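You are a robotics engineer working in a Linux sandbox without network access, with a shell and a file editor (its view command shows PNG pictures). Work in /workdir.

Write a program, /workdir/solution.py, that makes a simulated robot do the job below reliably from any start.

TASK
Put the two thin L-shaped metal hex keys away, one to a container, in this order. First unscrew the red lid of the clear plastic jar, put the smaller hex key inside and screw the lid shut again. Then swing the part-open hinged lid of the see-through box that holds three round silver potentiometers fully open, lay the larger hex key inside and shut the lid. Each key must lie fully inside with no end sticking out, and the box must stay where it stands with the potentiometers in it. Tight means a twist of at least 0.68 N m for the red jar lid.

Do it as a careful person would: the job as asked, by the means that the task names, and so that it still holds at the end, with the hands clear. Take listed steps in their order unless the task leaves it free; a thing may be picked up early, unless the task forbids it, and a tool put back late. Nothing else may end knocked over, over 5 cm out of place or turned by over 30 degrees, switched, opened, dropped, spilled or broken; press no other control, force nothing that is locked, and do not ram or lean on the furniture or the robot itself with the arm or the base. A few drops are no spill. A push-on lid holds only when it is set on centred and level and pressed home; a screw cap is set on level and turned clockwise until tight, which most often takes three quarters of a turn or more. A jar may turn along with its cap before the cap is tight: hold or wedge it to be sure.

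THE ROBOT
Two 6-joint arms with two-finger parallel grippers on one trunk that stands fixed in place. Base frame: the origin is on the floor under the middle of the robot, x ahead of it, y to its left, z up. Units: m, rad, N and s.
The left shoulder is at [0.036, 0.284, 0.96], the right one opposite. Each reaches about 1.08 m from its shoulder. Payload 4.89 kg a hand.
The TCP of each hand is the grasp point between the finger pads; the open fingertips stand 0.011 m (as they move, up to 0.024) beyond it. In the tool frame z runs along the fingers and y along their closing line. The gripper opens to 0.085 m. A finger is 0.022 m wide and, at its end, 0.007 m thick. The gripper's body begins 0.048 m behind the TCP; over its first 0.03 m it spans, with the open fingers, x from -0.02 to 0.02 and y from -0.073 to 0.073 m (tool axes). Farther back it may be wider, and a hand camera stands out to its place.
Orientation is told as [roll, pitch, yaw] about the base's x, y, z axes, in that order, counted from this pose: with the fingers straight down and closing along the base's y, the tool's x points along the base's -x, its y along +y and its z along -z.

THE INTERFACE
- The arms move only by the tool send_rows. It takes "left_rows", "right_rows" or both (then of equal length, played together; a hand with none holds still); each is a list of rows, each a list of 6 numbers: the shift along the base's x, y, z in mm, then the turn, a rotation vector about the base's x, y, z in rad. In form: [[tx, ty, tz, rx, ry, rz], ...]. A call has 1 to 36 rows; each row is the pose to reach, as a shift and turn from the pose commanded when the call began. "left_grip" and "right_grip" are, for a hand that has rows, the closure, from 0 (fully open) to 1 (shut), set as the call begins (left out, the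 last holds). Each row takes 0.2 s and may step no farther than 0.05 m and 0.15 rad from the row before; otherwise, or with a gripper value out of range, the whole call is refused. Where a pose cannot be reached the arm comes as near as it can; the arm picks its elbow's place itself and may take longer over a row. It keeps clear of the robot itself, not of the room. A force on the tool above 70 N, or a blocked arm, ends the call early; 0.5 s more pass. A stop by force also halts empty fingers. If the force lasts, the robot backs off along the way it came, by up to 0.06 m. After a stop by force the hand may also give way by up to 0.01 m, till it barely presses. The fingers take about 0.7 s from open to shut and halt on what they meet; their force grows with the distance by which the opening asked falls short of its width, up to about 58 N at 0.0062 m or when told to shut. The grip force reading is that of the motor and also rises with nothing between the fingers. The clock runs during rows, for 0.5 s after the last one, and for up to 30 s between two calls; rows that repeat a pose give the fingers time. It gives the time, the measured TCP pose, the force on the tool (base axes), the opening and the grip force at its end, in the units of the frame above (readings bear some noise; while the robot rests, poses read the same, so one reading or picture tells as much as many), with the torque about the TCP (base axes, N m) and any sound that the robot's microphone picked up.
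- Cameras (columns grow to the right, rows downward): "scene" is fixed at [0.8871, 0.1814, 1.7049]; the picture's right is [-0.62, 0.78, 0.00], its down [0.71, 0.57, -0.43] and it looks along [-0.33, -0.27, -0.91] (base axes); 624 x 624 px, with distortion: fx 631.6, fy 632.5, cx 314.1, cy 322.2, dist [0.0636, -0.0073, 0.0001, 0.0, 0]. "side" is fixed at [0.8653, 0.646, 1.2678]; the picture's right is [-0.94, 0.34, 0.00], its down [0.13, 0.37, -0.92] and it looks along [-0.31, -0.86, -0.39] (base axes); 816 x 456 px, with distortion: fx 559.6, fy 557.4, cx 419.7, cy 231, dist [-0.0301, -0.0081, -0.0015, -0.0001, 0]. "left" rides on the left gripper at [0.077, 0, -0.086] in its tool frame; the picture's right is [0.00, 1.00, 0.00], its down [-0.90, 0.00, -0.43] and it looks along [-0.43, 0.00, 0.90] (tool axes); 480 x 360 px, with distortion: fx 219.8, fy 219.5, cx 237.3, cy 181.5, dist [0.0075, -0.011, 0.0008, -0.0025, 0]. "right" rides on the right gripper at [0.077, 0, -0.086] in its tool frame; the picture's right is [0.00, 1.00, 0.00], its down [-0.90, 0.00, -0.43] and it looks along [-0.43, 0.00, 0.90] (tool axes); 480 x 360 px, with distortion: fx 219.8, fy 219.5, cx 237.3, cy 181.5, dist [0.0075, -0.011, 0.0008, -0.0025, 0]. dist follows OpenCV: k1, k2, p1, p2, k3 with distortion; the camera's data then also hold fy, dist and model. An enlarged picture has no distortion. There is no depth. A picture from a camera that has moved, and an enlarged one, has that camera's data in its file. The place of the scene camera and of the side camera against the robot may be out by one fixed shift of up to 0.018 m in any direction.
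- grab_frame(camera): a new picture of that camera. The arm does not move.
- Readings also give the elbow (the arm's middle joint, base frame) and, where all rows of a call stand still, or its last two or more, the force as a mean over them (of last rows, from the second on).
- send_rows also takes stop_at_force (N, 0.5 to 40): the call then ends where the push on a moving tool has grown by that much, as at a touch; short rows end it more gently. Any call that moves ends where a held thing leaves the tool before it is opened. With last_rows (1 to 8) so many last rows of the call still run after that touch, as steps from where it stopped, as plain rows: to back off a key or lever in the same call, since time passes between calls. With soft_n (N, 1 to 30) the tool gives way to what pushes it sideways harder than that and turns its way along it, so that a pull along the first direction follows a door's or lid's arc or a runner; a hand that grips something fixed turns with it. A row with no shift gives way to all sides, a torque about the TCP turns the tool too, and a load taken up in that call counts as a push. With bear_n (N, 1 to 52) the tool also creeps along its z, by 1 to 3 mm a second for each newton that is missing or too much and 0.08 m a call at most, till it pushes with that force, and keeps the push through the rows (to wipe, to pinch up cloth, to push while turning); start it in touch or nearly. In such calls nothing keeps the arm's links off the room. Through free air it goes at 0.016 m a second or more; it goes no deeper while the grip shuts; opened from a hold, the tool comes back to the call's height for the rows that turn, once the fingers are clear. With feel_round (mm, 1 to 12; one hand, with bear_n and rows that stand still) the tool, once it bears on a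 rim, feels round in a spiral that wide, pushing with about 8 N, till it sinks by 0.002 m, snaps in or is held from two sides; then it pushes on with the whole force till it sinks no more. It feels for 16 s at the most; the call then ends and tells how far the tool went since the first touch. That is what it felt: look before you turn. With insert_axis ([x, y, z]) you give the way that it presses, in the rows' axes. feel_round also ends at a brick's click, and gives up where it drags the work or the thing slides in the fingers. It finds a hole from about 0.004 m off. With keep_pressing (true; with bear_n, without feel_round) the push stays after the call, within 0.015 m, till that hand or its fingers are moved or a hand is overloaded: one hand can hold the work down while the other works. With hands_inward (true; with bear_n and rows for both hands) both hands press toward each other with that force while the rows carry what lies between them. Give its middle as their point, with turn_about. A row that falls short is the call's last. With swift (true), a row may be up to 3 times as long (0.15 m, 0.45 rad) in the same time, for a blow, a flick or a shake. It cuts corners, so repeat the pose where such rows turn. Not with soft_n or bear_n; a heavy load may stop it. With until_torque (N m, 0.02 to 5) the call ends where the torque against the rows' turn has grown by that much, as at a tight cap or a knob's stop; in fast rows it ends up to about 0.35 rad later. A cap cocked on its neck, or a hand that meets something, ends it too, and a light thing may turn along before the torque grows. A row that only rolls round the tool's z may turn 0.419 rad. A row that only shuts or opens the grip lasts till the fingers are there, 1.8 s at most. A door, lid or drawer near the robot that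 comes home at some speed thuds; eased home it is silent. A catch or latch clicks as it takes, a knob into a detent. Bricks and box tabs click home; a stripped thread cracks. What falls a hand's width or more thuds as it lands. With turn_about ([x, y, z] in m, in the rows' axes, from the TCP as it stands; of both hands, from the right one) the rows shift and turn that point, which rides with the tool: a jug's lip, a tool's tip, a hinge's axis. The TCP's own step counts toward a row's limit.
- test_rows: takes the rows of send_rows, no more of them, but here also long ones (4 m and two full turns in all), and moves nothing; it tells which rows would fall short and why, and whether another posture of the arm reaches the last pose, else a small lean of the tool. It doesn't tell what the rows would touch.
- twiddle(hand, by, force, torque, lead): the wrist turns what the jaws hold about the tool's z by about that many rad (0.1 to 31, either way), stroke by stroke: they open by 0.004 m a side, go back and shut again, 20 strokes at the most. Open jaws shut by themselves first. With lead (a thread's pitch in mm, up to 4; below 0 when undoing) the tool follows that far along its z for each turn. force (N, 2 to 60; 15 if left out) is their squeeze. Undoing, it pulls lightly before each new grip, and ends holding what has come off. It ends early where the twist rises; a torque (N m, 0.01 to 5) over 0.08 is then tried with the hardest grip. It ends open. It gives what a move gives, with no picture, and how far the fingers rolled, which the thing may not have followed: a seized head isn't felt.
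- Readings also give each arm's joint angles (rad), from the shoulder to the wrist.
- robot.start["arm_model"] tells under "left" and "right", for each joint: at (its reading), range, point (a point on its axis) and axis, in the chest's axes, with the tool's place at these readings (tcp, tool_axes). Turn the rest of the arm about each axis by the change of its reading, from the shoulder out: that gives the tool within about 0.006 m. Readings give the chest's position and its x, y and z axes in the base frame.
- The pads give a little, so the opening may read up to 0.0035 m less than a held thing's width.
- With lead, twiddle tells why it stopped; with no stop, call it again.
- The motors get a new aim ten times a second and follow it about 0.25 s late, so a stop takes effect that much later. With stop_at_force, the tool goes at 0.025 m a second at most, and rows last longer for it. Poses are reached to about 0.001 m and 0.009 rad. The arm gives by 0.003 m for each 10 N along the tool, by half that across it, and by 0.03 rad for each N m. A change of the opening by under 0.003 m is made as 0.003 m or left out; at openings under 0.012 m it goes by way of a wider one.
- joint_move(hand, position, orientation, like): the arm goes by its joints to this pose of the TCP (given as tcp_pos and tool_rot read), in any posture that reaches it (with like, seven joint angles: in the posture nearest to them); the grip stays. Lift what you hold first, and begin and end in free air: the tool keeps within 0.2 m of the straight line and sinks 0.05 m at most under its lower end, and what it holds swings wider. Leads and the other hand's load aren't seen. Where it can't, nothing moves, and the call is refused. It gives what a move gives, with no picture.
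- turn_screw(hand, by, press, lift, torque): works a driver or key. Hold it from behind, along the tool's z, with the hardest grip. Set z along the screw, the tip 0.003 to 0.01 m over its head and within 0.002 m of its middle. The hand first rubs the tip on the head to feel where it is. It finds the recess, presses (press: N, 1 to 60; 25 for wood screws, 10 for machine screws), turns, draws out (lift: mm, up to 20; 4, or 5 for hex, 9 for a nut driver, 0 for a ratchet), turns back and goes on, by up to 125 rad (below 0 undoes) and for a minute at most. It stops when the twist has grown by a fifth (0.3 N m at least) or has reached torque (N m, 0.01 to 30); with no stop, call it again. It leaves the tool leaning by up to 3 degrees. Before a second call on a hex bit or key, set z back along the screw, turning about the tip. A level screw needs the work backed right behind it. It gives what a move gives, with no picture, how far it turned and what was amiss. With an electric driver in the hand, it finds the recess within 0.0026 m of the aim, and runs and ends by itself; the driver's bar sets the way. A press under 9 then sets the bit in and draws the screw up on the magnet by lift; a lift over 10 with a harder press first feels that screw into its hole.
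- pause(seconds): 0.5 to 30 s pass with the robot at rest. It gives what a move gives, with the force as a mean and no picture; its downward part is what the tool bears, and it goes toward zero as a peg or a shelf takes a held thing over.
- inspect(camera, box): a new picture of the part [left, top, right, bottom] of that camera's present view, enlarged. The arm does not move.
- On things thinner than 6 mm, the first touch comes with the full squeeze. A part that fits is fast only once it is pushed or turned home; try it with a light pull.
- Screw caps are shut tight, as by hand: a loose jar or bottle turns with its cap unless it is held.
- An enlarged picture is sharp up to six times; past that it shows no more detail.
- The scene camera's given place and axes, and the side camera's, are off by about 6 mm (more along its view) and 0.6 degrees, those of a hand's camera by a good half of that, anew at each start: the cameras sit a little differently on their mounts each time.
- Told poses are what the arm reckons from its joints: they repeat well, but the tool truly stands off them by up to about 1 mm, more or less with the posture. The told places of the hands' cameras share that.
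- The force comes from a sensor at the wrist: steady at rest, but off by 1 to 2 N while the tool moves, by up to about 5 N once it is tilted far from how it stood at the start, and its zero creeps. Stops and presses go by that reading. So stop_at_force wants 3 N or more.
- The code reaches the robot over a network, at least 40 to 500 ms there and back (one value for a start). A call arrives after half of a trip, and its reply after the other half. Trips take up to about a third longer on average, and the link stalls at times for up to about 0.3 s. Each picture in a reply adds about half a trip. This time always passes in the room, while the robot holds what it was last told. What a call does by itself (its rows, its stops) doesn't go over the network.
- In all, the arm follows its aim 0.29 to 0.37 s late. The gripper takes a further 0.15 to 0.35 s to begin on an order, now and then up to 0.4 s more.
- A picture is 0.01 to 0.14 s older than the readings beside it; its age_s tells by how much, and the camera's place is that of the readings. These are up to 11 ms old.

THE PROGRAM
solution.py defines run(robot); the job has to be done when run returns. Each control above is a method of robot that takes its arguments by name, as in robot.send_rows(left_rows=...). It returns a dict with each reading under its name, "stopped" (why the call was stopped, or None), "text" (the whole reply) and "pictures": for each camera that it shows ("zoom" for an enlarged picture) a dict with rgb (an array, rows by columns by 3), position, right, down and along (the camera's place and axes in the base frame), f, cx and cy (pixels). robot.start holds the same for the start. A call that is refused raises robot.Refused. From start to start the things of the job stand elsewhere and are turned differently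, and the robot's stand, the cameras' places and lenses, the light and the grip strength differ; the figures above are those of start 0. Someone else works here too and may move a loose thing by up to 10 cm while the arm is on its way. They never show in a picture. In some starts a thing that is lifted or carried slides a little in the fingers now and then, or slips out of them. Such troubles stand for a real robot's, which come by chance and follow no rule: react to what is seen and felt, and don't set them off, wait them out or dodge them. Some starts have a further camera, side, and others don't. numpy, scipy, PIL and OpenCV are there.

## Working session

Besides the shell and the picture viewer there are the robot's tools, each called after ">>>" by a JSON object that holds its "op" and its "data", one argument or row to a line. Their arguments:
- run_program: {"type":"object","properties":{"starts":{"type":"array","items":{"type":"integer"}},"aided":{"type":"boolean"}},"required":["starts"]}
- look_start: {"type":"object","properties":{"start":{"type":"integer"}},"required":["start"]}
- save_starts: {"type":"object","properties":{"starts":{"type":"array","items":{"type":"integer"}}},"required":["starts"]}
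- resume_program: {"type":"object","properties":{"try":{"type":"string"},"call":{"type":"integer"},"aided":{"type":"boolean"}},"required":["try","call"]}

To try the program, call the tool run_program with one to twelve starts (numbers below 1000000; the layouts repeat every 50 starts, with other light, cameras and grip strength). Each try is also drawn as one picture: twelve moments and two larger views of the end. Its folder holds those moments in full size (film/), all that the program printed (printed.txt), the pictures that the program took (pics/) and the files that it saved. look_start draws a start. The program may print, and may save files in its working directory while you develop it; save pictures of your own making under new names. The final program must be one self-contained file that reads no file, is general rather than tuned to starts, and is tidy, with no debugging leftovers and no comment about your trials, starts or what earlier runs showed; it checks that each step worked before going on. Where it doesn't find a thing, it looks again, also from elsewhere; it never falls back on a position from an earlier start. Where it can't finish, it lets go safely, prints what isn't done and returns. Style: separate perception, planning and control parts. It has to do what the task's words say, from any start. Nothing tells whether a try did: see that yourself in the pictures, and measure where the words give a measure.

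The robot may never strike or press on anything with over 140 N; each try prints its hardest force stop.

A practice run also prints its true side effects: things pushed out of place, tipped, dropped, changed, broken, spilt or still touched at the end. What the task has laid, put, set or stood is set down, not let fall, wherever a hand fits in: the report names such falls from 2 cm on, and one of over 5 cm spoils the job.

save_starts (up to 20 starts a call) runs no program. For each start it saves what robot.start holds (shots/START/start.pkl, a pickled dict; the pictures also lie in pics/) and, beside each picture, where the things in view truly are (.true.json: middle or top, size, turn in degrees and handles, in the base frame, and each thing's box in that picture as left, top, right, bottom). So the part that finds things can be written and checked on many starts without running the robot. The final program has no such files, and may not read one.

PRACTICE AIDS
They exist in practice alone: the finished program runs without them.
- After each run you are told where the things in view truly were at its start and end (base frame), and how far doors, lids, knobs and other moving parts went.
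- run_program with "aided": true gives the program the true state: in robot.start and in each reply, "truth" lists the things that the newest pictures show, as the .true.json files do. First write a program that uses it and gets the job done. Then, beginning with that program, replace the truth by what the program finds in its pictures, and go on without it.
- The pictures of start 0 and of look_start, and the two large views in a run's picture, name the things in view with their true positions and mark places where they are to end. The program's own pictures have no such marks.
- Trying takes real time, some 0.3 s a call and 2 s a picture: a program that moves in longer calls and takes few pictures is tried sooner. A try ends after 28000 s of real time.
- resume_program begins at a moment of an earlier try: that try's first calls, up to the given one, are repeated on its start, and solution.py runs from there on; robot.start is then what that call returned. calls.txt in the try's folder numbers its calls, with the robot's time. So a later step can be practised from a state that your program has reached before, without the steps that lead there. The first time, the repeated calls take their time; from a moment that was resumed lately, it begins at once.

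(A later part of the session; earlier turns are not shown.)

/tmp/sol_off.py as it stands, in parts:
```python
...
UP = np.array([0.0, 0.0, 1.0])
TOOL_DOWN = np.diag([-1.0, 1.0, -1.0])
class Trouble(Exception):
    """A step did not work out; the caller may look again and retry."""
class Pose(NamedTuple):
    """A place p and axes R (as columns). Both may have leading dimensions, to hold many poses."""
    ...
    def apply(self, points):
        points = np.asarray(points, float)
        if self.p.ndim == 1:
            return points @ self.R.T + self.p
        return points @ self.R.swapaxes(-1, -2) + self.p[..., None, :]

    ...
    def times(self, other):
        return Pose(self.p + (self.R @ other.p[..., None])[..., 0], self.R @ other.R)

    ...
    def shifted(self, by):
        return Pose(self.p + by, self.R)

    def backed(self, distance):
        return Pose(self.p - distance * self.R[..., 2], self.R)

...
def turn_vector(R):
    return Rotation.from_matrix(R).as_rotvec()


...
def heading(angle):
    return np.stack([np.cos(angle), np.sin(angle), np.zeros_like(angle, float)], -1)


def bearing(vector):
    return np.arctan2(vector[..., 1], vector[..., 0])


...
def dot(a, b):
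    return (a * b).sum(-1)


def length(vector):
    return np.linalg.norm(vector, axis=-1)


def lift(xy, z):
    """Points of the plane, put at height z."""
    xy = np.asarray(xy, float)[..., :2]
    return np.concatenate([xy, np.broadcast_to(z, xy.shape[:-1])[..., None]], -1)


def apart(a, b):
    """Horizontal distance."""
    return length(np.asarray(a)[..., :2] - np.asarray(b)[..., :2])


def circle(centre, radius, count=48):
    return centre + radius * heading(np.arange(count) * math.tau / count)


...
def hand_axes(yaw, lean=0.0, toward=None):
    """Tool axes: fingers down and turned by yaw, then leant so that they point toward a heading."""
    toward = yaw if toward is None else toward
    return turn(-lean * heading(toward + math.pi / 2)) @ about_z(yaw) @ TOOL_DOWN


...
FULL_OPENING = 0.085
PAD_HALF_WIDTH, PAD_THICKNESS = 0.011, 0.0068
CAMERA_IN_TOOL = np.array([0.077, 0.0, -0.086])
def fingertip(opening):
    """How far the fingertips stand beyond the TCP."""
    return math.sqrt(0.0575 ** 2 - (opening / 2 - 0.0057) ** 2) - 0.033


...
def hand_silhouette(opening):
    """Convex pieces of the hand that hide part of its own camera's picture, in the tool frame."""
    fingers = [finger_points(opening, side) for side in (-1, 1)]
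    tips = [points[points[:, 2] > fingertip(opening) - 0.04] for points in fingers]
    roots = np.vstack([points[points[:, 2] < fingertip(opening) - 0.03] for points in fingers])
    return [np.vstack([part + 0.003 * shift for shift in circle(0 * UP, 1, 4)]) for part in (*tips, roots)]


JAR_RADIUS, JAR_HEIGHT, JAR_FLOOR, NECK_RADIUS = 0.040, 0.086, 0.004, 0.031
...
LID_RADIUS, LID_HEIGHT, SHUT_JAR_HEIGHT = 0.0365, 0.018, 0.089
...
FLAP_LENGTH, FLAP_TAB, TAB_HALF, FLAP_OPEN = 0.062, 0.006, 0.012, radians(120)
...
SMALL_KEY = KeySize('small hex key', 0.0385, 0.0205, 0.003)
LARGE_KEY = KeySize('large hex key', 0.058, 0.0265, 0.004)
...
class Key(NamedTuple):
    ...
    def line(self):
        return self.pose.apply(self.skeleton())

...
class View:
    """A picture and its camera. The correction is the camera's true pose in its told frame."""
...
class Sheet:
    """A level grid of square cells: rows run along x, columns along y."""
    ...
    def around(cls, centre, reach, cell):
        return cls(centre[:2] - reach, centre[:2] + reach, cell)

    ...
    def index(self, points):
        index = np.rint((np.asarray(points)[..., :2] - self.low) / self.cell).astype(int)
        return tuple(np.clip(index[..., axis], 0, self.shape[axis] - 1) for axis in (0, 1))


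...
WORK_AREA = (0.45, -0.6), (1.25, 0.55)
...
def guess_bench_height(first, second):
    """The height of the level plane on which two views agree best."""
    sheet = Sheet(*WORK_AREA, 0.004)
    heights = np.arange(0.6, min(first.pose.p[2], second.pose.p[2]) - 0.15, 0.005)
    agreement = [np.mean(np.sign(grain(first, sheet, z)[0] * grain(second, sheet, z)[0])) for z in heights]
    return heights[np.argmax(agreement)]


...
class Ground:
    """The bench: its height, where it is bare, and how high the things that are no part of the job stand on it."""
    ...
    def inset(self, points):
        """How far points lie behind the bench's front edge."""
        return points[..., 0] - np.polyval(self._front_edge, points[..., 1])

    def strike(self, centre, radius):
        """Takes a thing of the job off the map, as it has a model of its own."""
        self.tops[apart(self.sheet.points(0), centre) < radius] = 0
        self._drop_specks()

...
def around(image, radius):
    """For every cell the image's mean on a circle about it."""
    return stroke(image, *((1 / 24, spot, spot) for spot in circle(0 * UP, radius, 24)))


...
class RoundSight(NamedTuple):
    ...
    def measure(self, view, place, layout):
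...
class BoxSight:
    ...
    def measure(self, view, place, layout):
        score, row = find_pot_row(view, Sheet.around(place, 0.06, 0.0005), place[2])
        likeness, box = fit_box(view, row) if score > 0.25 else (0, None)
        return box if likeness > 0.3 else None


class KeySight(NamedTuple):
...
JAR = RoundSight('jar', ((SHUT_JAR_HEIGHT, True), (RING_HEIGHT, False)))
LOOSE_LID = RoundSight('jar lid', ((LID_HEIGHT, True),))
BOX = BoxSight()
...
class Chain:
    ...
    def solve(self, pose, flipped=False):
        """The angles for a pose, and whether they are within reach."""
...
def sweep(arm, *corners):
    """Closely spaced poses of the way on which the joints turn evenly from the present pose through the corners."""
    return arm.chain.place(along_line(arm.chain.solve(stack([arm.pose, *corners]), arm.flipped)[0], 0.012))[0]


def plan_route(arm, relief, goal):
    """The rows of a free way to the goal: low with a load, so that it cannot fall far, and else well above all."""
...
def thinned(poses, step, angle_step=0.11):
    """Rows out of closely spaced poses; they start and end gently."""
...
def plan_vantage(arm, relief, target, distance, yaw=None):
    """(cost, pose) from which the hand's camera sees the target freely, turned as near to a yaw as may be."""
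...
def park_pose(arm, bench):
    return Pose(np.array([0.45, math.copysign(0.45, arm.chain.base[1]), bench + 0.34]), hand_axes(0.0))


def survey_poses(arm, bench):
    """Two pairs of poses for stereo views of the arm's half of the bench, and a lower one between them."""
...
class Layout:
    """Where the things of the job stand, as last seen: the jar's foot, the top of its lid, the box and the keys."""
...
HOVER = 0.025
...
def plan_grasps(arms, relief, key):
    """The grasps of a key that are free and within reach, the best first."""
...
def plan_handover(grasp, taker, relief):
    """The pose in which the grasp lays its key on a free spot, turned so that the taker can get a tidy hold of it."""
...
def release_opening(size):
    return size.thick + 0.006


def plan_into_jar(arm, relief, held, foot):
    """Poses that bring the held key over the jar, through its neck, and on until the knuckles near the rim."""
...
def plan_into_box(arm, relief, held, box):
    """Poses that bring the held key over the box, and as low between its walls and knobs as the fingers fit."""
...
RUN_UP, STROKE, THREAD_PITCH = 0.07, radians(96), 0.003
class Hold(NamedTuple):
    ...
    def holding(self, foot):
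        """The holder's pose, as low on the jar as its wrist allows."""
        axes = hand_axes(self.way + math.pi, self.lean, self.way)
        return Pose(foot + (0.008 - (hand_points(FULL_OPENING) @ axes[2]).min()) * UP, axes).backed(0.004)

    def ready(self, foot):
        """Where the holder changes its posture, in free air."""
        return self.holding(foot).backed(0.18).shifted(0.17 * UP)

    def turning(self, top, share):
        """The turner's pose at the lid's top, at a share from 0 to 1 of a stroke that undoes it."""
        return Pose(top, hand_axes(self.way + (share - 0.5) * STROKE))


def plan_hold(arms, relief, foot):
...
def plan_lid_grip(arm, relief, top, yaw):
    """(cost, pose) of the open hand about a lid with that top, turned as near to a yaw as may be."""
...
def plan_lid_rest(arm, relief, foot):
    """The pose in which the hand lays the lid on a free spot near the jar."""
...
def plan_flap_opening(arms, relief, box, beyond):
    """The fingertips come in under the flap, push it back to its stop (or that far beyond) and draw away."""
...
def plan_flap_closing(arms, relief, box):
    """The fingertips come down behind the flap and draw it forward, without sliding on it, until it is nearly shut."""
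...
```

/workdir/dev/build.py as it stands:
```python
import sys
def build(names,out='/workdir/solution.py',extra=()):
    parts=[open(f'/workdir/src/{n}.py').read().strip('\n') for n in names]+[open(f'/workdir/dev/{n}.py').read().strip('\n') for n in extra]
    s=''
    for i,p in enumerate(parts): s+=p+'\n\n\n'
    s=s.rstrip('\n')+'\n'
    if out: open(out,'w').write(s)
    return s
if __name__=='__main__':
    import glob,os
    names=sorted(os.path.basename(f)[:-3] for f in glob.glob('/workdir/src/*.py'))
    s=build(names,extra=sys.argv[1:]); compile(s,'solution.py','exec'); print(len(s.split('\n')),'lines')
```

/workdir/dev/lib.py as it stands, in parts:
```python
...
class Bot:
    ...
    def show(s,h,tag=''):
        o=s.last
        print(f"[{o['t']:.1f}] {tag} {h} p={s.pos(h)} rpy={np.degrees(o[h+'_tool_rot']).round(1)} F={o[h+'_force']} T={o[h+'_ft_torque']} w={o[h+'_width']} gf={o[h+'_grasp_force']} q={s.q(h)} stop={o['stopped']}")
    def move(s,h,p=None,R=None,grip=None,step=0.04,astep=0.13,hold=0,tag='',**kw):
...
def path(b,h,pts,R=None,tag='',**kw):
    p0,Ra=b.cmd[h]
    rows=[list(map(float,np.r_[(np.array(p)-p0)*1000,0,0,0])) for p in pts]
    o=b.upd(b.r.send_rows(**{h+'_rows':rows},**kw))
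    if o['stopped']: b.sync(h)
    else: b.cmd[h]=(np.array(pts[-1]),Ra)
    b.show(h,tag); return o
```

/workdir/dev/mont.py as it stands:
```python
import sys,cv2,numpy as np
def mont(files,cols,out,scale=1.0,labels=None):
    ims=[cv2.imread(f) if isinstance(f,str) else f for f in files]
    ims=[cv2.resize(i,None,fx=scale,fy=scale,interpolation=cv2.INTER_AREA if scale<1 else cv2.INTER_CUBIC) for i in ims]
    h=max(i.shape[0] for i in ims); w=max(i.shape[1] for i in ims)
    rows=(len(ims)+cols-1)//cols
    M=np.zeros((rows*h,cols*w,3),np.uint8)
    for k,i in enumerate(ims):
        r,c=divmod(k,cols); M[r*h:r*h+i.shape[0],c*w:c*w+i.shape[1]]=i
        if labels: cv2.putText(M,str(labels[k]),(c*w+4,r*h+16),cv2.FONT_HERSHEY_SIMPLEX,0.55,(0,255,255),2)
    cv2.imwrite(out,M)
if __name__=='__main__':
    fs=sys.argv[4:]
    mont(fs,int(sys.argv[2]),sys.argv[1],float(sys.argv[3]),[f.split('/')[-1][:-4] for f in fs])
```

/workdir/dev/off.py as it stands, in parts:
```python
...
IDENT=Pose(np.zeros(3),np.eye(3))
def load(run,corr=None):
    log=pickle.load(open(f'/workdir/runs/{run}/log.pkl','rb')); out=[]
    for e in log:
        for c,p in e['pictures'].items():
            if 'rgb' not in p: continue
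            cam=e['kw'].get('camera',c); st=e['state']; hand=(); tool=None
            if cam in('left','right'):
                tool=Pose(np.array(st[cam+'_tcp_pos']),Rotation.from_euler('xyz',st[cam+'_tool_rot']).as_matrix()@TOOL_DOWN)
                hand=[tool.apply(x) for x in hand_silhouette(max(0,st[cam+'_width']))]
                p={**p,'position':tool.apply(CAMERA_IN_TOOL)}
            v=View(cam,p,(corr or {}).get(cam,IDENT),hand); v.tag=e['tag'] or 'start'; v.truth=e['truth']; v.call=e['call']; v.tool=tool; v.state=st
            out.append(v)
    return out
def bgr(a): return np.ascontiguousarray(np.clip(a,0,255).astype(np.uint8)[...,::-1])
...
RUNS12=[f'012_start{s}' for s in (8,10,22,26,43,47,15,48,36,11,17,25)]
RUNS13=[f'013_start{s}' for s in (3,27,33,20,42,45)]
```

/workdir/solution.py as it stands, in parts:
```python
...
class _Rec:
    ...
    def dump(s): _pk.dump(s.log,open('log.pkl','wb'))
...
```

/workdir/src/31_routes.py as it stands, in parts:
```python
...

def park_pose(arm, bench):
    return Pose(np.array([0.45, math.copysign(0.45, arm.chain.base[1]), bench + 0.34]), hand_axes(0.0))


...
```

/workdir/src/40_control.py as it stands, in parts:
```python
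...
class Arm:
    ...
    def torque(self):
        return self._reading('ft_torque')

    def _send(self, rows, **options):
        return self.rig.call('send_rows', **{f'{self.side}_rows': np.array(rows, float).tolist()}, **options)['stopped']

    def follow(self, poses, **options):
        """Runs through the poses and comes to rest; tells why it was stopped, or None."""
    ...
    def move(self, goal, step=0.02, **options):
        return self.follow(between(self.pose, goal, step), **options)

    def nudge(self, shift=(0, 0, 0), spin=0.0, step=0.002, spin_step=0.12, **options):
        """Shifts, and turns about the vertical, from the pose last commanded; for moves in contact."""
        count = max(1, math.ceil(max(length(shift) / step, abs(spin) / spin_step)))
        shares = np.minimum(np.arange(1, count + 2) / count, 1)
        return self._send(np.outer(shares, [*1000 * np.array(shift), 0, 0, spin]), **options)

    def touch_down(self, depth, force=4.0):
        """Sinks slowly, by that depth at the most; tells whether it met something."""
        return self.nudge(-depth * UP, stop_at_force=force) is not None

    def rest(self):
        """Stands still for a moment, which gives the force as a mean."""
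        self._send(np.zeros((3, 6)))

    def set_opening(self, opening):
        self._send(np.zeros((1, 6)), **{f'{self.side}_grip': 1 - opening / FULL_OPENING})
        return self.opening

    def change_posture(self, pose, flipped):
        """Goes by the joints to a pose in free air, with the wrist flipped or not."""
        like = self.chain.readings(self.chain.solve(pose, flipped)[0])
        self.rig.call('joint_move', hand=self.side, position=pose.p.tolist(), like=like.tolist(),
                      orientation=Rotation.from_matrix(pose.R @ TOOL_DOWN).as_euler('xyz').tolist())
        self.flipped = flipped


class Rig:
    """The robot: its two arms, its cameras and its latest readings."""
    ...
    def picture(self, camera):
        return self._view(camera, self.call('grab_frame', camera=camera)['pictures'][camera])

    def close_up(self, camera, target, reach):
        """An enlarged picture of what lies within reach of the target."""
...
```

```bash
cd /workdir && cat > src/41_mover.py <<'E'
class Mover:
    """Takes the hands about on free ways, one at a time: the other is parked, unless it holds the jar."""

    def __init__(self, rig, layout):
        self.arms, self.layout = list(rig.arms.values()), layout

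    def relief(self, *without, arm=None):
        return self.layout.relief(without, [other for other in self.arms if other.flipped and other is not arm])

    @property
    def free_arms(self):
        return [arm for arm in self.arms if not arm.flipped]

    def parked(self, arm):
        return length(arm.pose.p - park_pose(arm, self.layout.ground.height).p) < 0.01

    def _travel(self, arm, goal, *without):
        stopped = arm.follow(plan_route(arm, self.relief(*without, arm=arm), goal))
        if stopped or length(arm.pose.p - goal.p) > 0.005:
            raise Trouble(f'the {arm.side} hand did not get to {goal.p.round(3)}: {stopped}')

    def park(self, but=None):
        for arm in self.free_arms:
            if arm is not but and not self.parked(arm):
                self._travel(arm, park_pose(arm, self.layout.ground.height))

    def go(self, arm, goal, *without):
        self.park(but=arm)
        self._travel(arm, goal, *without)

    def flip(self, arm, ready):
        """Turns the arm's wrist over, to reach in from the side."""
        self.park()
        arm.change_posture(ready, True)

    def unflip(self, arm):
        """Lets go of the jar, draws back and parks."""
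        self.park()
        if apart(arm.pose.p, self.layout.jar) < RUN_UP - 0.005:
            arm.set_opening(FULL_OPENING)
            arm.move(arm.pose.backed(RUN_UP), 0.012)
        arm.move(Pose(lift(arm.pose.backed(0.11).p, self.layout.ground.height + 0.25), arm.pose.R), 0.035)
        arm.change_posture(park_pose(arm, self.layout.ground.height), False)
E
cat > src/42_skills.py <<'E'
# ======================================================================================
# Control: work in contact
# ======================================================================================

TIGHTEN_TO = 1.0


def grip_across(arm, width, name):
    if abs(arm.set_opening(0.0) - width) > 0.005:
        arm.set_opening(FULL_OPENING)
        raise Trouble(f'the {arm.side} hand did not get hold of the {name}')


def check_hold(arm, width, name):
    if abs(arm.opening - width) > min(0.005, 0.6 * width):
        raise Trouble(f'the {name} is not in the {arm.side} hand')


def come_down(arm, pose):
    """Takes the open fingers straight down about a thing."""
    if arm.move(pose, 0.006, stop_at_force=5.0):
        raise Trouble(f'the {arm.side} hand met something on its way down')


def wind_back(arm, spin):
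    arm.set_opening(FULL_OPENING)
    arm.nudge(spin=spin, spin_step=0.3)


def unscrew(arm):
    """Turns the lid stroke by stroke until a light pull takes it off; the hand begins open, about the lid."""
    rise = THREAD_PITCH * STROKE / math.tau * UP
    for stroke_count in range(1, 10):
        grip_across(arm, 2 * LID_RADIUS, 'jar lid')
        if arm.nudge(rise, STROKE):
            raise Trouble('the jar lid does not turn')
        if stroke_count >= 4:
            level = arm.pose
            if not arm.nudge(0.014 * UP, stop_at_force=6.0):
                return
            arm.move(level, 0.002)
        wind_back(arm, -STROKE)
    raise Trouble('the jar lid does not come off')


def seat_lid(arm, seated):
    """Sets the lid on the neck from just above the rim; where it catches on the rim, it feels round for the way in."""
    arm.touch_down(arm.pose.p[2] - seated + 0.006)
    if arm.pose.p[2] > seated + 0.006:
        arm.feel_round(0.005)
    if abs(arm.pose.p[2] - seated) > 0.006:
        raise Trouble('the lid does not sit on the jar')


def screw_on(arm):
    """Turns the lid down stroke by stroke until it binds, with the fingers shut on it; tells how far it turned."""
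    sink, turned = -THREAD_PITCH * STROKE / math.tau * UP, 0.0
    for _ in range(9):
        start = arm.pose
        stopped = arm.nudge(sink, -STROKE, spin_step=0.1, until_torque=0.5)
        spin = turn_vector(arm.pose.R @ start.R.T)[2]
        turned -= spin
        if stopped:
            return turned
        wind_back(arm, -spin)
        grip_across(arm, 2 * LID_RADIUS, 'jar lid')
    raise Trouble('the jar lid does not get tight')


def tighten(arm):
    """Goes on in small turns until the wrist, at rest, reads a twist well above the one asked; tells that twist."""
    arm.set_opening(FULL_OPENING)
    arm.rest()
    zero = arm.torque[2]
    grip_across(arm, 2 * LID_RADIUS, 'jar lid')
    twist = 0.0
    for _ in range(25):
        arm.nudge(spin=-0.012 - 0.025 * (TIGHTEN_TO - twist))
        twist = arm.torque[2] - zero
        if twist > TIGHTEN_TO:
            return twist
    raise Trouble(f'the jar lid takes a twist of only {twist:.2f} N m')


def set_down(arm, pose, opening):
    """Lowers what the hand holds until the bench bears it, lets go and lifts the hand."""
    arm.move(pose.shifted(0.007 * UP), 0.008)
    arm.touch_down(0.014)
    arm.set_opening(opening)
    arm.load = arm.load[:0]
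    arm.nudge(0.04 * UP, step=0.01)


def pinch(grasp):
    """Sets the fingertips on the bench, either side of the key, shuts them and lifts."""
    arm, size = grasp.arm, grasp.held.size
    arm.move(grasp.pose.shifted(0.007 * UP), 0.008)
    arm.touch_down(0.014)
    arm.nudge(0.0005 * UP)
    arm.set_opening(0.0)
    arm.nudge(HOVER * UP, step=0.006)
    check_hold(arm, size.thick, size.name)
    arm.load = grasp.held.line()


def let_in(arm, poses, size):
    """Takes the key down along the poses, lets it go at the last, or at a touch just before, and comes back."""
    for pose in poses[1:]:
        if arm.move(pose, 0.004, stop_at_force=4.0):
            arm.nudge(0.003 * UP)
            break
    arrived = arm.pose.p[2] < poses[-1].p[2] + 0.007
    if arrived:
        arm.set_opening(release_opening(size))
        arm.load = arm.load[:0]
    arm.move(poses[0].shifted(0.01 * UP), 0.01)
    if not arrived:
        raise Trouble(f'the {size.name} did not go in')
E
cat > src/50_lookout.py <<'E'
# ======================================================================================
# Looking: perception and control together
# ======================================================================================

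def survey(rig):
    """Shows the bench to the hands' cameras from high up, corrects all cameras by it, and gives the ground."""
    height = guess_bench_height(rig.first_views['scene'], rig.first_views['left'])
    for arm in rig.arms.values():
        arm.set_opening(0.02)
        arm.follow(thinned(sweep(arm, park_pose(arm, height)), 0.04))
    scene, views = rig.picture('scene'), []
    for arm in rig.arms.values():
        for pose in survey_poses(arm, height):
            arm.follow(thinned(sweep(arm, pose), 0.04))
            views.append(rig.picture(arm.side))
        arm.follow(thinned(sweep(arm, park_pose(arm, height)), 0.04))
    corrections, height = calibrate(views, scene, height)
    rig.corrections.update(corrections)
    return Ground([views[first:first + 2] for first in (0, 3, 5, 8)], height)


class Lookout:
    """Finds the things of the job and keeps the layout up to date."""
    TILE_REACH, TILE_PITCH = 0.17, 0.22

    def __init__(self, rig, mover, layout):
        self.rig, self.mover, self.layout = rig, mover, layout
        ground = layout.ground
        row = lift(np.column_stack([np.zeros(4), self.TILE_PITCH * (np.arange(4) - 1.7)]), ground.height)
        self.tiles = row + np.outer(0.13 - ground.inset(row), heading(0.0))
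        self._overview = None

    def _scene_views(self):
        self.mover.park()
        return [self.rig.close_up('scene', tile, self.TILE_REACH) for tile in self.tiles]

    def _hand_views(self):
        return [self.rig.close_up(self._face(tile, 0.24).side, tile, self.TILE_REACH) for tile in self.tiles]

    def _spots(self, sight, views):
        found = [spot for tile, view in zip(self.tiles, views)
                 for spot in sight.spot(view, Sheet.around(tile, self.TILE_REACH, 0.001), self.layout)]
        places = [place for _, place in sorted(found, key=lambda spot: -spot[0])]
        return [place for count, place in enumerate(places)
                if all(apart(place, other) > 0.015 for other in places[:count])][:3]

    def _face(self, target, distance, swing=0.0, arms=None):
        """Takes a hand to where its camera has a good view of the target; tells which."""
        relief, options = self.mover.relief(), []
        for arm in arms or self.mover.free_arms:
            cost, pose = plan_vantage(arm, relief, target, distance, bearing(target - arm.chain.base) + swing)
            options.append((cost + 3 * apart(target, arm.chain.base) + 0.4 * self.mover.parked(arm), arm, pose))
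        cost, arm, pose = min(options, key=lambda option: option[0])
        if np.isinf(cost):
            raise Trouble(f'no hand gets a view of {target.round(3)}')
        self.mover.go(arm, pose)
        return arm

    def glance(self, arm, sight, place):
        """What the hand's camera shows at a place from where the hand is."""
        place = lift(place, self.layout.ground.height)
        return sight.measure(self.rig.close_up(arm.side, place + sight.height * UP, sight.reach), place, self.layout)

    def _places(self, sight, last):
        """(place, swing of the view) to try: where the thing last was, then wherever wider views suggest."""
        if last is not None:
            yield last, 0.0
        elif self._overview:
            yield from ((place, 0.0) for place in self._spots(sight, self._overview)[:1])
        for views, swing in ((self._scene_views, 1.2), (self._hand_views, -1.2)):
            yield from ((place, swing) for place in self._spots(sight, views()))

    def _find(self, sight, last, arms=None):
        for place, swing in self._places(sight, last):
            target = lift(place, self.layout.ground.height + sight.height)
            found = self.glance(self._face(target, sight.distance, swing, arms), sight, place)
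            if found is not None:
                return found
        raise Trouble(f'the {sight.name} is not to be seen')

    def jar(self, arms=None):
        layout = self.layout
        centre, covered = self._find(JAR, layout.jar, arms)
        layout.jar = lift(centre, layout.ground.height)
        layout.lid = centre if covered else None if layout.jar_covered else layout.lid
        layout.ground.strike(centre, 0.06)

    def loose_lid(self, arms=None):
        self.layout.lid = self._find(LOOSE_LID, self.layout.lid, arms).centre

    def box(self, arms=None):
        layout = self.layout
        layout.box = self._find(BOX, layout.box and layout.box.pose.p, arms)
        layout.ground.strike(layout.box.pose.p, 0.08)

    def key(self, size):
        last = self.layout.keys.pop(size, None)
        self.layout.keys[size] = self._find(KeySight(size), last and last.middle)

    def everything(self):
        self._overview = self._scene_views()
        self.jar()
        self.box()
        self.key(LARGE_KEY)
        self.key(SMALL_KEY)
        self._overview = None
E
cat > src/60_job.py <<'E'
# ======================================================================================
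# The job
# ======================================================================================

class Job:
    """The steps of the job. Each looks at how things stand first, so that it can be taken again after a trouble."""

    def __init__(self, robot):
        self.rig = Rig(robot)
        self.layout = Layout(survey(self.rig))
        self.mover = Mover(self.rig, self.layout)
        self.look = Lookout(self.rig, self.mover, self.layout)

    def hold_jar(self):
        layout, mover = self.layout, self.mover
        hold = plan_hold(mover.arms, mover.relief('jar', *['lid'] * layout.jar_covered), layout.jar)
        holder = hold.holder
        holder.set_opening(FULL_OPENING)
        mover.flip(holder, hold.ready(layout.jar))
        mover.go(holder, hold.holding(layout.jar).backed(RUN_UP))
        seen = self.look.glance(holder, JAR, layout.jar)
        if seen is None or apart(seen.centre, layout.jar) > 0.008:
            raise Trouble('the jar is not where it was')
        aside = heading(hold.way + math.pi / 2)
        layout.jar = layout.jar + aside * dot(seen.centre - layout.jar, aside)
        holder.move(hold.holding(layout.jar).backed(RUN_UP))
        if holder.move(hold.holding(layout.jar), 0.005, stop_at_force=5.0):
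            raise Trouble('the hand met something on its way to the jar')
        grip_across(holder, 2 * JAR_RADIUS, 'jar')
        self.look.jar()
        return hold

    def open_jar(self):
        layout, mover = self.layout, self.mover
        hold = self.hold_jar()
        turner, grip = hold.turner, hold.turning(layout.lid, 0.0)
        turner.set_opening(FULL_OPENING)
        mover.go(turner, grip.shifted(0.035 * UP))
        come_down(turner, grip)
        unscrew(turner)
        layout.lid, turner.load = None, circle(LID_HEIGHT * UP, LID_RADIUS)
        turner.nudge(0.015 * UP, step=0.005)
        check_hold(turner, 2 * LID_RADIUS, 'jar lid')
        rest = plan_lid_rest(turner, mover.relief(), layout.jar)
        mover.go(turner, rest.shifted(HOVER * UP))
        set_down(turner, rest, FULL_OPENING)
        layout.lid = rest.p
        mover.unflip(hold.holder)

    def take_key(self, size, takers):
        """Picks the key up; where no taker gets a tidy hold of it as it lies, it is first laid on a free spot."""
        layout, mover = self.layout, self.mover
        self.look.key(size)
        for _ in range(4):
            relief = mover.relief(size)
            grasps = plan_grasps(mover.arms, relief, layout.keys[size])
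            if not grasps:
                raise Trouble(f'no hand gets at the {size.name}')
            tidy = [grasp for grasp in grasps if grasp.tidy and grasp.arm in takers and grasp.cost < grasps[0].cost + 1.5]
            grasp = (tidy or grasps)[0]
            arm, key = grasp.arm, layout.keys[size]
            arm.set_opening(grasp.opening)
            mover.go(arm, grasp.pose.shifted(2 * HOVER * UP))
            seen = self.look.glance(arm, KeySight(size), key.middle)
            if seen is None or length(seen.line() - key.line()).max() > 0.004:
                print('hover look', seen and length(seen.line() - key.line()).max())
                self.look.key(size)
                continue
            grasp = grasp._replace(pose=grasp.pose.shifted(seen.middle - key.middle))
            arm.move(grasp.pose.shifted(HOVER * UP))
            pinch(grasp)
            del layout.keys[size]
            if tidy:
                return grasp
            lay = plan_handover(grasp, takers[0], relief)
            mover.go(arm, lay.shifted(HOVER * UP))
            set_down(arm, lay, 0.02)
            layout.keys[size] = grasp.held._replace(pose=lay.times(grasp.held.pose))
            self.look.key(size)
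        raise Trouble(f'no tidy hold of the {size.name}')

    def takers(self, place):
        """The arms that reach down from straight above a place, the nearest first."""
        arms = sorted(self.mover.arms, key=lambda arm: apart(arm.chain.base, place))
        return [arm for arm in arms if arm.chain.solve(Pose(place + 0.13 * UP, hand_axes(0.0)))[0][2] > 0.45] or arms[:1]

    def stow_small_key(self):
        layout, mover = self.layout, self.mover
        self.look.jar()
        grasp = self.take_key(SMALL_KEY, self.takers(layout.jar))
        arm = grasp.arm
        self.rig.close_up(arm.side, arm.pose.apply([0, 0, 0.022]), 0.045)
        poses = plan_into_jar(arm, mover.relief(), grasp.held, layout.jar)
        mover.go(arm, poses[0])
        print('jar from above', self.look.glance(arm, JAR, layout.jar), layout.jar)
        self.rig.close_up(arm.side, arm.pose.apply([0, 0, 0.022]), 0.045)
        let_in(arm, poses, SMALL_KEY)
        self.look.jar()

    def shut_jar(self):
        layout, mover = self.layout, self.mover
        hold = self.hold_jar()
        turner = hold.turner
        self.look.loose_lid()
        seat = hold.turning(layout.jar + (SHUT_JAR_HEIGHT + 0.0025) * UP, 1.0)
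        cost, grip = plan_lid_grip(turner, mover.relief('lid'), layout.lid, bearing(-seat.R[:, 0]))
        turner.set_opening(FULL_OPENING)
        mover.go(turner, grip.shifted(0.035 * UP))
        print('lid from above', self.look.glance(turner, LOOSE_LID, layout.lid), layout.lid)
        come_down(turner, grip)
        grip_across(turner, 2 * LID_RADIUS, 'jar lid')
        layout.lid, turner.load = None, circle(LID_HEIGHT * UP, LID_RADIUS)
        turner.nudge(HOVER * UP, step=0.006)
        mover.go(turner, seat.shifted(0.024 * UP))
        self.rig.close_up(turner.side, turner.pose.p, 0.06)
        seat_lid(turner, seat.p[2])
        turner.load, layout.lid = turner.load[:0], seat.p
        print('turned', screw_on(turner))
        print('twist', tighten(turner))
        turner.set_opening(FULL_OPENING)
        turner.nudge(0.04 * UP, step=0.01)
        self.look.jar()
        mover.unflip(hold.holder)

    def push_flap(self, arm, poses):
        arm.set_opening(0.0)
        self.mover.go(arm, poses[0])
        if arm.follow(poses[1:]):
            raise Trouble('the hand met something at the lid of the box')

    def open_box(self):
        layout, mover = self.layout, self.mover
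        self.look.box()
        self.push_flap(*plan_flap_opening(mover.arms, mover.relief('flap'), layout.box, 0.0))
        layout.box = layout.box._replace(angle=FLAP_OPEN)
        self.look.box()
        print('flap', math.degrees(layout.box.angle))

    def stow_large_key(self):
        layout, mover = self.layout, self.mover
        grasp = self.take_key(LARGE_KEY, self.takers(layout.box.pose.p))
        arm = grasp.arm
        self.rig.close_up(arm.side, arm.pose.apply([0, 0, 0.022]), 0.045)
        poses = plan_into_box(arm, mover.relief(), grasp.held, layout.box)
        mover.go(arm, poses[0])
        print('box from above', self.look.glance(arm, BOX, layout.box.pose.p), layout.box)
        let_in(arm, poses, LARGE_KEY)
        self.look.box()

    def shut_box(self):
        layout, mover = self.layout, self.mover
        arm, poses = plan_flap_closing(mover.arms, mover.relief('flap'), layout.box)
        self.push_flap(arm, poses)
        arm.touch_down(0.02, 5.0)
        print('pressed at', arm.pose.apply([PAD_HALF_WIDTH, 0, fingertip(0)])[2] - layout.ground.height)
        arm.nudge(0.04 * UP, step=0.01)
        layout.box = layout.box._replace(angle=0.0)
        self.look.box()
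        print('flap', math.degrees(layout.box.angle))


def run(robot):
    job = Job(robot)
    job.look.everything()
    for step in (job.open_jar, job.stow_small_key, job.shut_jar, job.open_box, job.stow_large_key, job.shut_box):
        print(step.__name__)
        step()
    job.mover.park()
E
python - <<'E'
s=open('/workdir/src/40_control.py').read()
s=s.replace('''    def rest(self):''','''    def feel_round(self, width):
        """Bears down lightly and circles, up to that far, until what the hand holds sinks in."""
        self._send(np.zeros((3, 6)), bear_n=8.0, feel_round=1000 * width)

    def rest(self):''')
open('/workdir/src/40_control.py','w').write(s)
E
cat > dev/rec.py <<'E'

# ---- development wrapper (never part of the final file) ----
import pickle as _pk, traceback as _tb, builtins as _bi
_out=[]
def print(*a):
    _out.append('#%d '%_R[0].n+' '.join(str(x) for x in a))
_R=[None]
class _Rec:
    def __init__(s, robot):
        s._r=robot; s.Refused=robot.Refused; s.start={k:v for k,v in robot.start.items() if k!='truth'}; s.truth={}; s.log=[]; s.state={}; s.n=0; s.tag=None; _R[0]=s
        s._see('start',{},robot.start)
    def _see(s,name,kw,o):
        for x in o.get('truth') or []:
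            n=x['name']
            if n in ('volume potentiometer','potentiometer shaft'): continue
            s.truth[n]=x
        s.state.update({k:v for k,v in o.items() if k not in('pictures','truth','text')})
        import sys
        f=sys._getframe(); st=[]
        while f:
            if f.f_code.co_name not in('call','_see','_send','<listcomp>','<genexpr>','<module>','run','__init__','_run') and f.f_globals is globals(): st.append(f.f_code.co_name)
            f=f.f_back
        keep=name in('inspect','grab_frame','start')
        s.log.append(dict(call=s.n,name=name,kw={k:(v if 'rows' not in k else (len(v),v[-1])) for k,v in kw.items()},state={k:v for k,v in s.state.items() if k!='arm_model'},truth=dict(s.truth),tag='/'.join(st[::-1]),text=o.get('text','')[:1500],
             pictures={c:{k:(v if k!='rgb' else cv2.imencode('.jpg',v,[1,97,cv2.IMWRITE_JPEG_SAMPLING_FACTOR,cv2.IMWRITE_JPEG_SAMPLING_FACTOR_444])[1]) for k,v in p.items()} for c,p in (o.get('pictures') or {}).items() if keep}))
    def __getattr__(s,name):
        f=getattr(s._r,name)
        def call(**kw):
            s.n+=1
            o=f(**kw); s._see(name,kw,o); return {k:v for k,v in o.items() if k!='truth'}
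        return call
_run=run; _cal=calibrate; _extra={}
def calibrate(*a):
    r=_cal(*a); _extra['corr']={k:tuple(v) for k,v in r[0].items()}; _extra['height']=r[1]; return r
_Ground=Ground.__init__
def _gi(s,*a):
    _Ground(s,*a); _extra['ground']={k:(tuple(v) if k=='_front_edge' else np.copy(v)) for k,v in s.__dict__.items() if k!='sheet'}
Ground.__init__=_gi
def run(robot):
    r=_Rec(robot)
    try: _run(r)
    except Exception:
        _out.append(_tb.format_exc()); _bi.print('CRASH',_out[-1][-400:])
    finally:
        _pk.dump((r.log,_extra),open('log.pkl','wb')); open('out.txt','w').write('\n'.join(_out)+'\n')
E
python dev/build.py rec
```

```text
1851 lines
```

>>> {"op": "run_program", "data": {
  "starts": [0],
  "aided": true
}}

```text
start 0: the program ran to its end; ended at 65 s after 29 calls; force stops 0; side effects: none; picture: runs/014_start0/film.png
truly, at the start (base frame, m): plastic jar middle [0.82, -0.17, 0.903], turned -90.0 degrees; small hex key middle [0.792, -0.084, 0.862], turned 159.0 degrees; clear box lid middle [0.831, 0.03, 0.922], turned to 49.7 degrees (shut 0.0, open 120.0); large hex key middle [0.741, 0.186, 0.862], turned -84.0 degrees; clear parts box middle [0.82, 0.03, 0.878], turned -90.0 degrees; red jar lid middle [0.82, -0.17, 0.94], turned -90.0 degrees; tape hook middle [0.743, 0.352, 0.872], slid to -0.0 (shut 0.0, open 0.045); small tape measure middle [0.765, 0.384, 0.873], turned -90.0 degrees; vice jaw middle [0.621, 0.42, 0.812], slid to -0.0 (shut 0.0, open 0.1); potentiometer shaft middle [0.823, 0.062, 0.887], turned to -0.0 degrees (shut 0.0, open 300.0); volume potentiometer middle [0.82, 0.062, 0.873], turned -90.0 degrees; potentiometer shaft middle [0.823, 0.031, 0.887], turned to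 0.0 degrees (shut 0.0, open 300.0); potentiometer shaft middle [0.823, 0.0, 0.887], turned to -0.0 degrees (shut 0.0, open 300.0)
truly, at the end (base frame, m): plastic jar middle [0.82, -0.17, 0.903], turned -90.0 degrees; small hex key middle [0.792, -0.084, 0.862], turned 159.0 degrees; clear box lid middle [0.831, 0.03, 0.922], turned to 49.7 degrees (shut 0.0, open 120.0); large hex key middle [0.741, 0.186, 0.862], turned -84.0 degrees; clear parts box middle [0.82, 0.03, 0.878], turned -90.0 degrees; vice jaw middle [0.621, 0.42, 0.812], slid to -0.0 (shut 0.0, open 0.1); vice handle middle [0.62, 0.412, 0.767], turned to -0.0 degrees (shut 0.0, open 4500.0); tape hook middle [0.743, 0.352, 0.872], slid to -0.0 (shut 0.0, open 0.045); small tape measure middle [0.765, 0.384, 0.873], turned -90.0 degrees
truly, parts that move: clear box lid turns from 0 (shut) to 120 (open) degrees: 49.7 at the start, 49.7 to 49.7 on the way, 49.7 at the end; tape hook slides from 0 (shut) to 45 (open) mm: -0 at the start, -0 to -0 on the way, -0 at the end; vice jaw slides from 0 (shut) to 100 (open) mm: -0 at the start, -0 to -0 on the way, -0 at the end; potentiometer shaft turns from 0 (shut) to 300 (open) degrees: -0 at the start, -0 to -0 on the way, -0 at the end; potentiometer shaft turns from 0 (shut) to 300 (open) degrees: 0 at the start, 0 to 0 on the way, 0 at the end; potentiometer shaft turns from 0 (shut) to 300 (open) degrees: -0 at the start, -0 to -0 on the way, -0 at the end; long clamp head slides from -40 (shut) to 39 (open) mm: 0 at the start, 0 to 0 on the way, 0 at the end; long clamp jaw slides from -3 (shut) to 8 (open) mm: -0.5 at the start, -0.5 to -0.5 on the way, -0.5 at the end
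CRASH eight)
                          ~~~~~~~~~^^^^^^^^^^^^^^^^^^^^^^
  File "solution.py", line 1839, in calibrate
    r=_cal(*a); _extra['corr']={k:tuple(v) for k,v in r[0].items()}; _extra['height']=r[1]; return r
  File "solution.py", line 383, in calibrate
    raise Trouble('the cameras show too little of the bench in common')
<run_path>.Trouble: the cameras show too little of the bench in common
```

```bash
cd /workdir && cat >> dev/off.py <<'E'
def getlog(run):
    if '_' not in run: run=os.path.basename(sorted(glob.glob(f'/workdir/runs/*_start{run}'))[-1])
    return pickle.load(open(f'/workdir/runs/{run}/log.pkl','rb'))
def toolpose(st,side): return Pose(np.array(st[side+'_tcp_pos']),Rotation.from_euler('xyz',st[side+'_tool_rot']).as_matrix()@TOOL_DOWN)
def load2(run):
    log,ex=getlog(run); out={}; corr={c:Pose(*v) for c,v in ex.get('corr',{}).items()}
    for e in log:
        for c,p in e['pictures'].items():
            cam=e['kw'].get('camera',c); st=e['state']; hand=(); tool=None; p={**p,'rgb':cv2.imdecode(p['rgb'],1)}
            if cam in('left','right'):
                tool=toolpose(st,cam); hand=[tool.apply(x) for x in hand_silhouette(max(0,st[cam+'_width']))]
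                p={**p,'position':tool.apply(CAMERA_IN_TOOL)}
            v=View(cam,p,corr.get(cam,IDENT),hand); v.tag=e['tag']; v.truth=e['truth']; v.call=e['call']; v.tool=tool; v.state=st
            out[e['call'] or cam]=v
    L=None
    if 'ground' in ex:
        g=Ground.__new__(Ground); g.__dict__.update(ex['ground']); g.height=float(g.height); g.sheet=Sheet(*WORK_AREA,0.004); L=Layout(g)
    return out,L
def show(views,size=400,cols=3,out='/tmp/m.png'):
    ims=[]
    for v in views:
        im=bgr(v.rgb) if hasattr(v,'rgb') else v
        im=cv2.resize(im,(size,size),interpolation=cv2.INTER_AREA)
        if hasattr(v,'call'): cv2.putText(im,f'{v.call} {v.camera}',(5,18),0,0.6,(255,0,0),2)
        ims.append(im)
    while len(ims)%cols: ims.append(ims[0]*0)
    cv2.imwrite(out,np.vstack([np.hstack(ims[i:i+cols]) for i in range(0,len(ims),cols)]))
E
cat > dev/tr.py <<'E'
# usage: tr.py run first last  -> compact trace of calls
import sys,pickle,glob,os,numpy as np
run=sys.argv[1]
if '_' not in run: run=os.path.basename(sorted(glob.glob(f'/workdir/runs/*_start{run}'))[-1])
log,ex=pickle.load(open(f'/workdir/runs/{run}/log.pkl','rb'))
a,b=(int(sys.argv[2]),int(sys.argv[3])) if len(sys.argv)>3 else (0,10**6)
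short={'plastic jar':'J','red jar lid':'L','small hex key':'s','large hex key':'K','clear parts box':'B','clear box lid':'F'}
def tv(t): return (t['now'],) if 'now' in t else (*[round(1000*x) for x in t['centre']],t.get('yaw'),t.get('tilt'))
prev={}; side='left'
for e in log:
    ch=''
    for n,k in short.items():
        if n in e['truth']:
            v=tv(e['truth'][n])
            if k in prev and prev[k]!=v: ch+=f' {k}{v}'.replace(', ',',')
            prev[k]=v
    if not a<=e['call']<=b: continue
    kw=dict(e['kw']); st=e['state']
    for s in('left','right'):
        if s+'_rows' in kw or kw.get('hand')==s: side=s
    n=kw.pop(side+'_rows',(0,))[0]; [kw.pop(k,None) for k in('box','like','position','orientation','hand')]
    tag='/'.join(x for x in e['tag'].split('/') if x not in('follow','_travel','_find','nudge','move','close_up','attempt'))[-46:]
    o=f"{e['call']} {tag} "
    if e['name'] in('inspect','grab_frame'): o+='PIC '+kw['camera']
    elif e['name']!='start':
        o+=f"{side[0]}{n} {[round(1000*x,1) for x in st[side+'_tcp_pos']]} y{np.degrees(st[side+'_tool_rot'][2]):.0f} w{1000*st[side+'_width']:.1f}".replace(', ',',')
        F=st[side+'_force']; T=st[side+'_ft_torque']
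        if np.linalg.norm(F)>2.5: o+=f' F{[round(x) for x in F]}'.replace(', ',',')
        if abs(T[2])>0.1: o+=f' T{T[2]:.2f}'
        if st.get('stopped'): o+=' STOP '+st['stopped'][:40]
        o+=''.join(' ['+l[:60]+']' for l in e.get('text','').split('\n') if any(w in l for w in ('sound','heard','click','thud','crack')))
    if len(sys.argv)>3 or ch or 'STOP' in o or '[s' in o: print(o+ch)
E
cat > /tmp/a.py <<'E'
exec(open('/workdir/dev/off.py').read())
V,_=load2('0'); print(list(V))
print(guess_bench_height(V['scene'],V['left']),guess_bench_height(V['scene'],V['right']),guess_bench_height(V['left'],V['right']))
for s in range(0,50,2):
    st=pickle.load(open(f'/workdir/shots/{s}/start.pkl','rb')); 
    class F: start=st
    r=Rig(F); v=r.first_views
    print(s,['%.3f'%guess_bench_height(v[a],v[b]) for a,b in(('scene','left'),('scene','right'),('left','right'))],end='; ')
E
python /tmp/a.py
```

```text
['scene', 'right', 'left', 'side', 5, 7, 9, 11, 13, 15, 19, 21, 23, 25, 27]
0.7000000000000001 0.8150000000000002 0.8550000000000002
0 ['0.700', '0.815', '0.860']; 2 ['0.870', '0.865', '0.860']; 4 ['0.870', '0.870', '0.865']; 6 ['0.825', '0.825', '0.850']; 8 ['0.645', '0.855', '0.865']; 10 ['0.785', '0.785', '0.845']; 12 ['0.825', '0.805', '0.630']; 14 ['0.690', '0.720', '0.910']; 16 ['0.865', '0.710', '0.875']; 18 ['0.665', '0.600', '0.780']; 20 ['0.870', '0.880', '0.600']; 22 ['0.815', '0.855', '0.860']; 24 ['0.700', '0.875', '0.860']; 26 ['0.860', '0.870', '0.620']; 28 ['0.695', '0.855', '0.705']; 30 ['0.885', '0.875', '0.860']; 32 ['0.710', '0.770', '0.605']; 34 ['0.720', '0.825', '0.685']; 36 ['0.830', '0.855', '0.855']; 38 ['0.670', '0.675', '0.625']; 40 ['0.885', '0.735', '0.865']; 42 ['0.675', '0.660', '0.810']; 44 ['0.850', '0.765', '0.610']; 46 ['0.735',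 '0.810', '0.865']; 48 ['0.845', '0.675', '0.785']; 
```

```bash
cd /workdir && python - <<'E'
s=open('src/31_routes.py').read()
a=s.index('def park_pose')
s=s[:a]+'''def park_pose(arm):
    return Pose(np.array([0.45, math.copysign(0.45, arm.chain.base[1]), arm.chain.base[2] + 0.24]), hand_axes(0.0))


def survey_poses(arm):
    """Two pairs of poses for stereo views of the arm's half of the bench, and a lower one between them."""
    sign, level = np.sign(arm.chain.base[1]), park_pose(arm).p[2]
    stations = ((0.7, 0.04, 0, 0, 0), (0.7, -0.04, 0, 0, 0), (0.74, 0, -0.08, 90, 0),
                (0.74, -0.04, 0.05, 155, 35), (0.74, 0.04, 0.05, 155, 35))
    return [Pose(np.array([x, sign * (0.15 + aside) - 0.05, level + rise]),
                 hand_axes(-sign * radians(yaw), radians(lean), 0.0)) for x, aside, rise, yaw, lean in stations]
'''
open('src/31_routes.py','w').write(s)
s=open('src/41_mover.py').read()
s=s.replace('park_pose(arm, self.layout.ground.height)','park_pose(arm)')
open('src/41_mover.py','w').write(s)
s=open('src/50_lookout.py').read()
s=s.replace("    height = guess_bench_height(rig.first_views['scene'], rig.first_views['left'])\n","").replace('park_pose(arm, height)','park_pose(arm)').replace('survey_poses(arm, height)','survey_poses(arm)').replace('calibrate(views, scene, height)','calibrate(views, scene, guess_bench_height(*views[:2]))')
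open('src/50_lookout.py','w').write(s)
E
python dev/build.py rec
cat > /tmp/a.py <<'E'
exec(open('/workdir/dev/off.py').read())
for run in RUNS13+RUNS12:
    S=[v for v in load(run) if v.tag=='survey']; print('%.3f'%guess_bench_height(*S[:2]),end=' ')
E
python /tmp/a.py
```

```text
1850 lines
0.865 0.865 0.860 0.855 0.855 0.865 0.865 0.865 0.860 0.860 0.860 0.855 0.855 0.860 0.860 0.860 0.860 0.860 
```

>>> {"op": "run_program", "data": {
  "starts": [0],
  "aided": true
}}

```text
start 0: the program ran to its end; ended at 107 s after 43 calls; force stops 0; side effects: none; picture: runs/015_start0/film.png
truly, at the start (base frame, m): plastic jar middle [0.82, -0.17, 0.903], turned -90.0 degrees; small hex key middle [0.792, -0.084, 0.862], turned 159.0 degrees; clear box lid middle [0.831, 0.03, 0.922], turned to 49.7 degrees (shut 0.0, open 120.0); large hex key middle [0.741, 0.186, 0.862], turned -84.0 degrees; clear parts box middle [0.82, 0.03, 0.878], turned -90.0 degrees; red jar lid middle [0.82, -0.17, 0.94], turned -90.0 degrees; tape hook middle [0.743, 0.352, 0.872], slid to -0.0 (shut 0.0, open 0.045); small tape measure middle [0.765, 0.384, 0.873], turned -90.0 degrees; vice jaw middle [0.621, 0.42, 0.812], slid to -0.0 (shut 0.0, open 0.1); potentiometer shaft middle [0.823, 0.062, 0.887], turned to -0.0 degrees (shut 0.0, open 300.0); volume potentiometer middle [0.82, 0.062, 0.873], turned -90.0 degrees; potentiometer shaft middle [0.823, 0.031, 0.887], turned to 0.0 degrees (shut 0.0, open 300.0); potentiometer shaft middle [0.823, 0.0, 0.887], turned to -0.0 degrees (shut 0.0, open 300.0)
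truly, at the end (base frame, m): plastic jar middle [0.82, -0.17, 0.903], turned -90.0 degrees; small hex key middle [0.792, -0.084, 0.862], turned 159.0 degrees; clear box lid middle [0.831, 0.03, 0.922], turned to 49.7 degrees (shut 0.0, open 120.0); large hex key middle [0.741, 0.186, 0.862], turned -84.0 degrees; clear parts box middle [0.82, 0.03, 0.878], turned -90.0 degrees; red jar lid middle [0.82, -0.17, 0.94], turned -90.0 degrees; potentiometer shaft middle [0.823, 0.0, 0.887], turned to -0.0 degrees (shut 0.0, open 300.0); volume potentiometer middle [0.82, -0.001, 0.873], turned -74.0 degrees; potentiometer shaft middle [0.823, 0.031, 0.887], turned to 0.0 degrees (shut 0.0, open 300.0); router switch middle [0.986, -0.08, 0.989], turned to -12.0 degrees (shut -12.0, open 12.0); volume potentiometer middle [0.82, 0.03, 0.873], turned -82.0 degrees; potentiometer shaft middle [0.823, 0.062, 0.887], turned to -0.0 degrees (shut 0.0, open 300.0); volume potentiometer middle [0.82, 0.062, 0.873], turned -90.0 degrees; router motor middle [1.025, -0.08, 0.961], slid to -0.0 (shut 0.0, open 0.022); router battery middle [1.025, -0.08, 1.05], turned -90.0 degrees; router bit middle [1.025, -0.08, 0.902], turned to -0.0 degrees (shut 0.0, open 360.0)
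truly, parts that move: clear box lid turns from 0 (shut) to 120 (open) degrees: 49.7 at the start, 49.7 to 49.7 on the way, 49.7 at the end; tape hook slides from 0 (shut) to 45 (open) mm: -0 at the start, -0 to -0 on the way, -0 at the end; vice jaw slides from 0 (shut) to 100 (open) mm: -0 at the start, -0 to -0 on the way, -0 at the end; potentiometer shaft turns from 0 (shut) to 300 (open) degrees: -0 at the start, -0 to -0 on the way, -0 at the end; potentiometer shaft turns from 0 (shut) to 300 (open) degrees: 0 at the start, 0 to 0 on the way, 0 at the end; potentiometer shaft turns from 0 (shut) to 300 (open) degrees: -0 at the start, -0 to -0 on the way, -0 at the end; long clamp head slides from -40 (shut) to 39 (open) mm: 0 at the start, 0 to 0 on the way, 0 at the end; long clamp jaw slides from -3 (shut) to 8 (open) mm: -0.5 at the start, -0.5 to -0.5 on the way, -0.5 at the end
CRASH  1802, in run
    step()
    ~~~~^^
  File "solution.py", line 1670, in open_jar
    hold = self.hold_jar()
  File "solution.py", line 1651, in hold_jar
    hold = plan_hold(mover.arms, mover.relief('jar', *['lid'] * layout.jar_covered), layout.jar)
                                                      ~~~~~~~~^~~~~~~~~~~~~~~~~~~~
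TypeError: can't multiply sequence by non-int of type 'numpy.bool'
```

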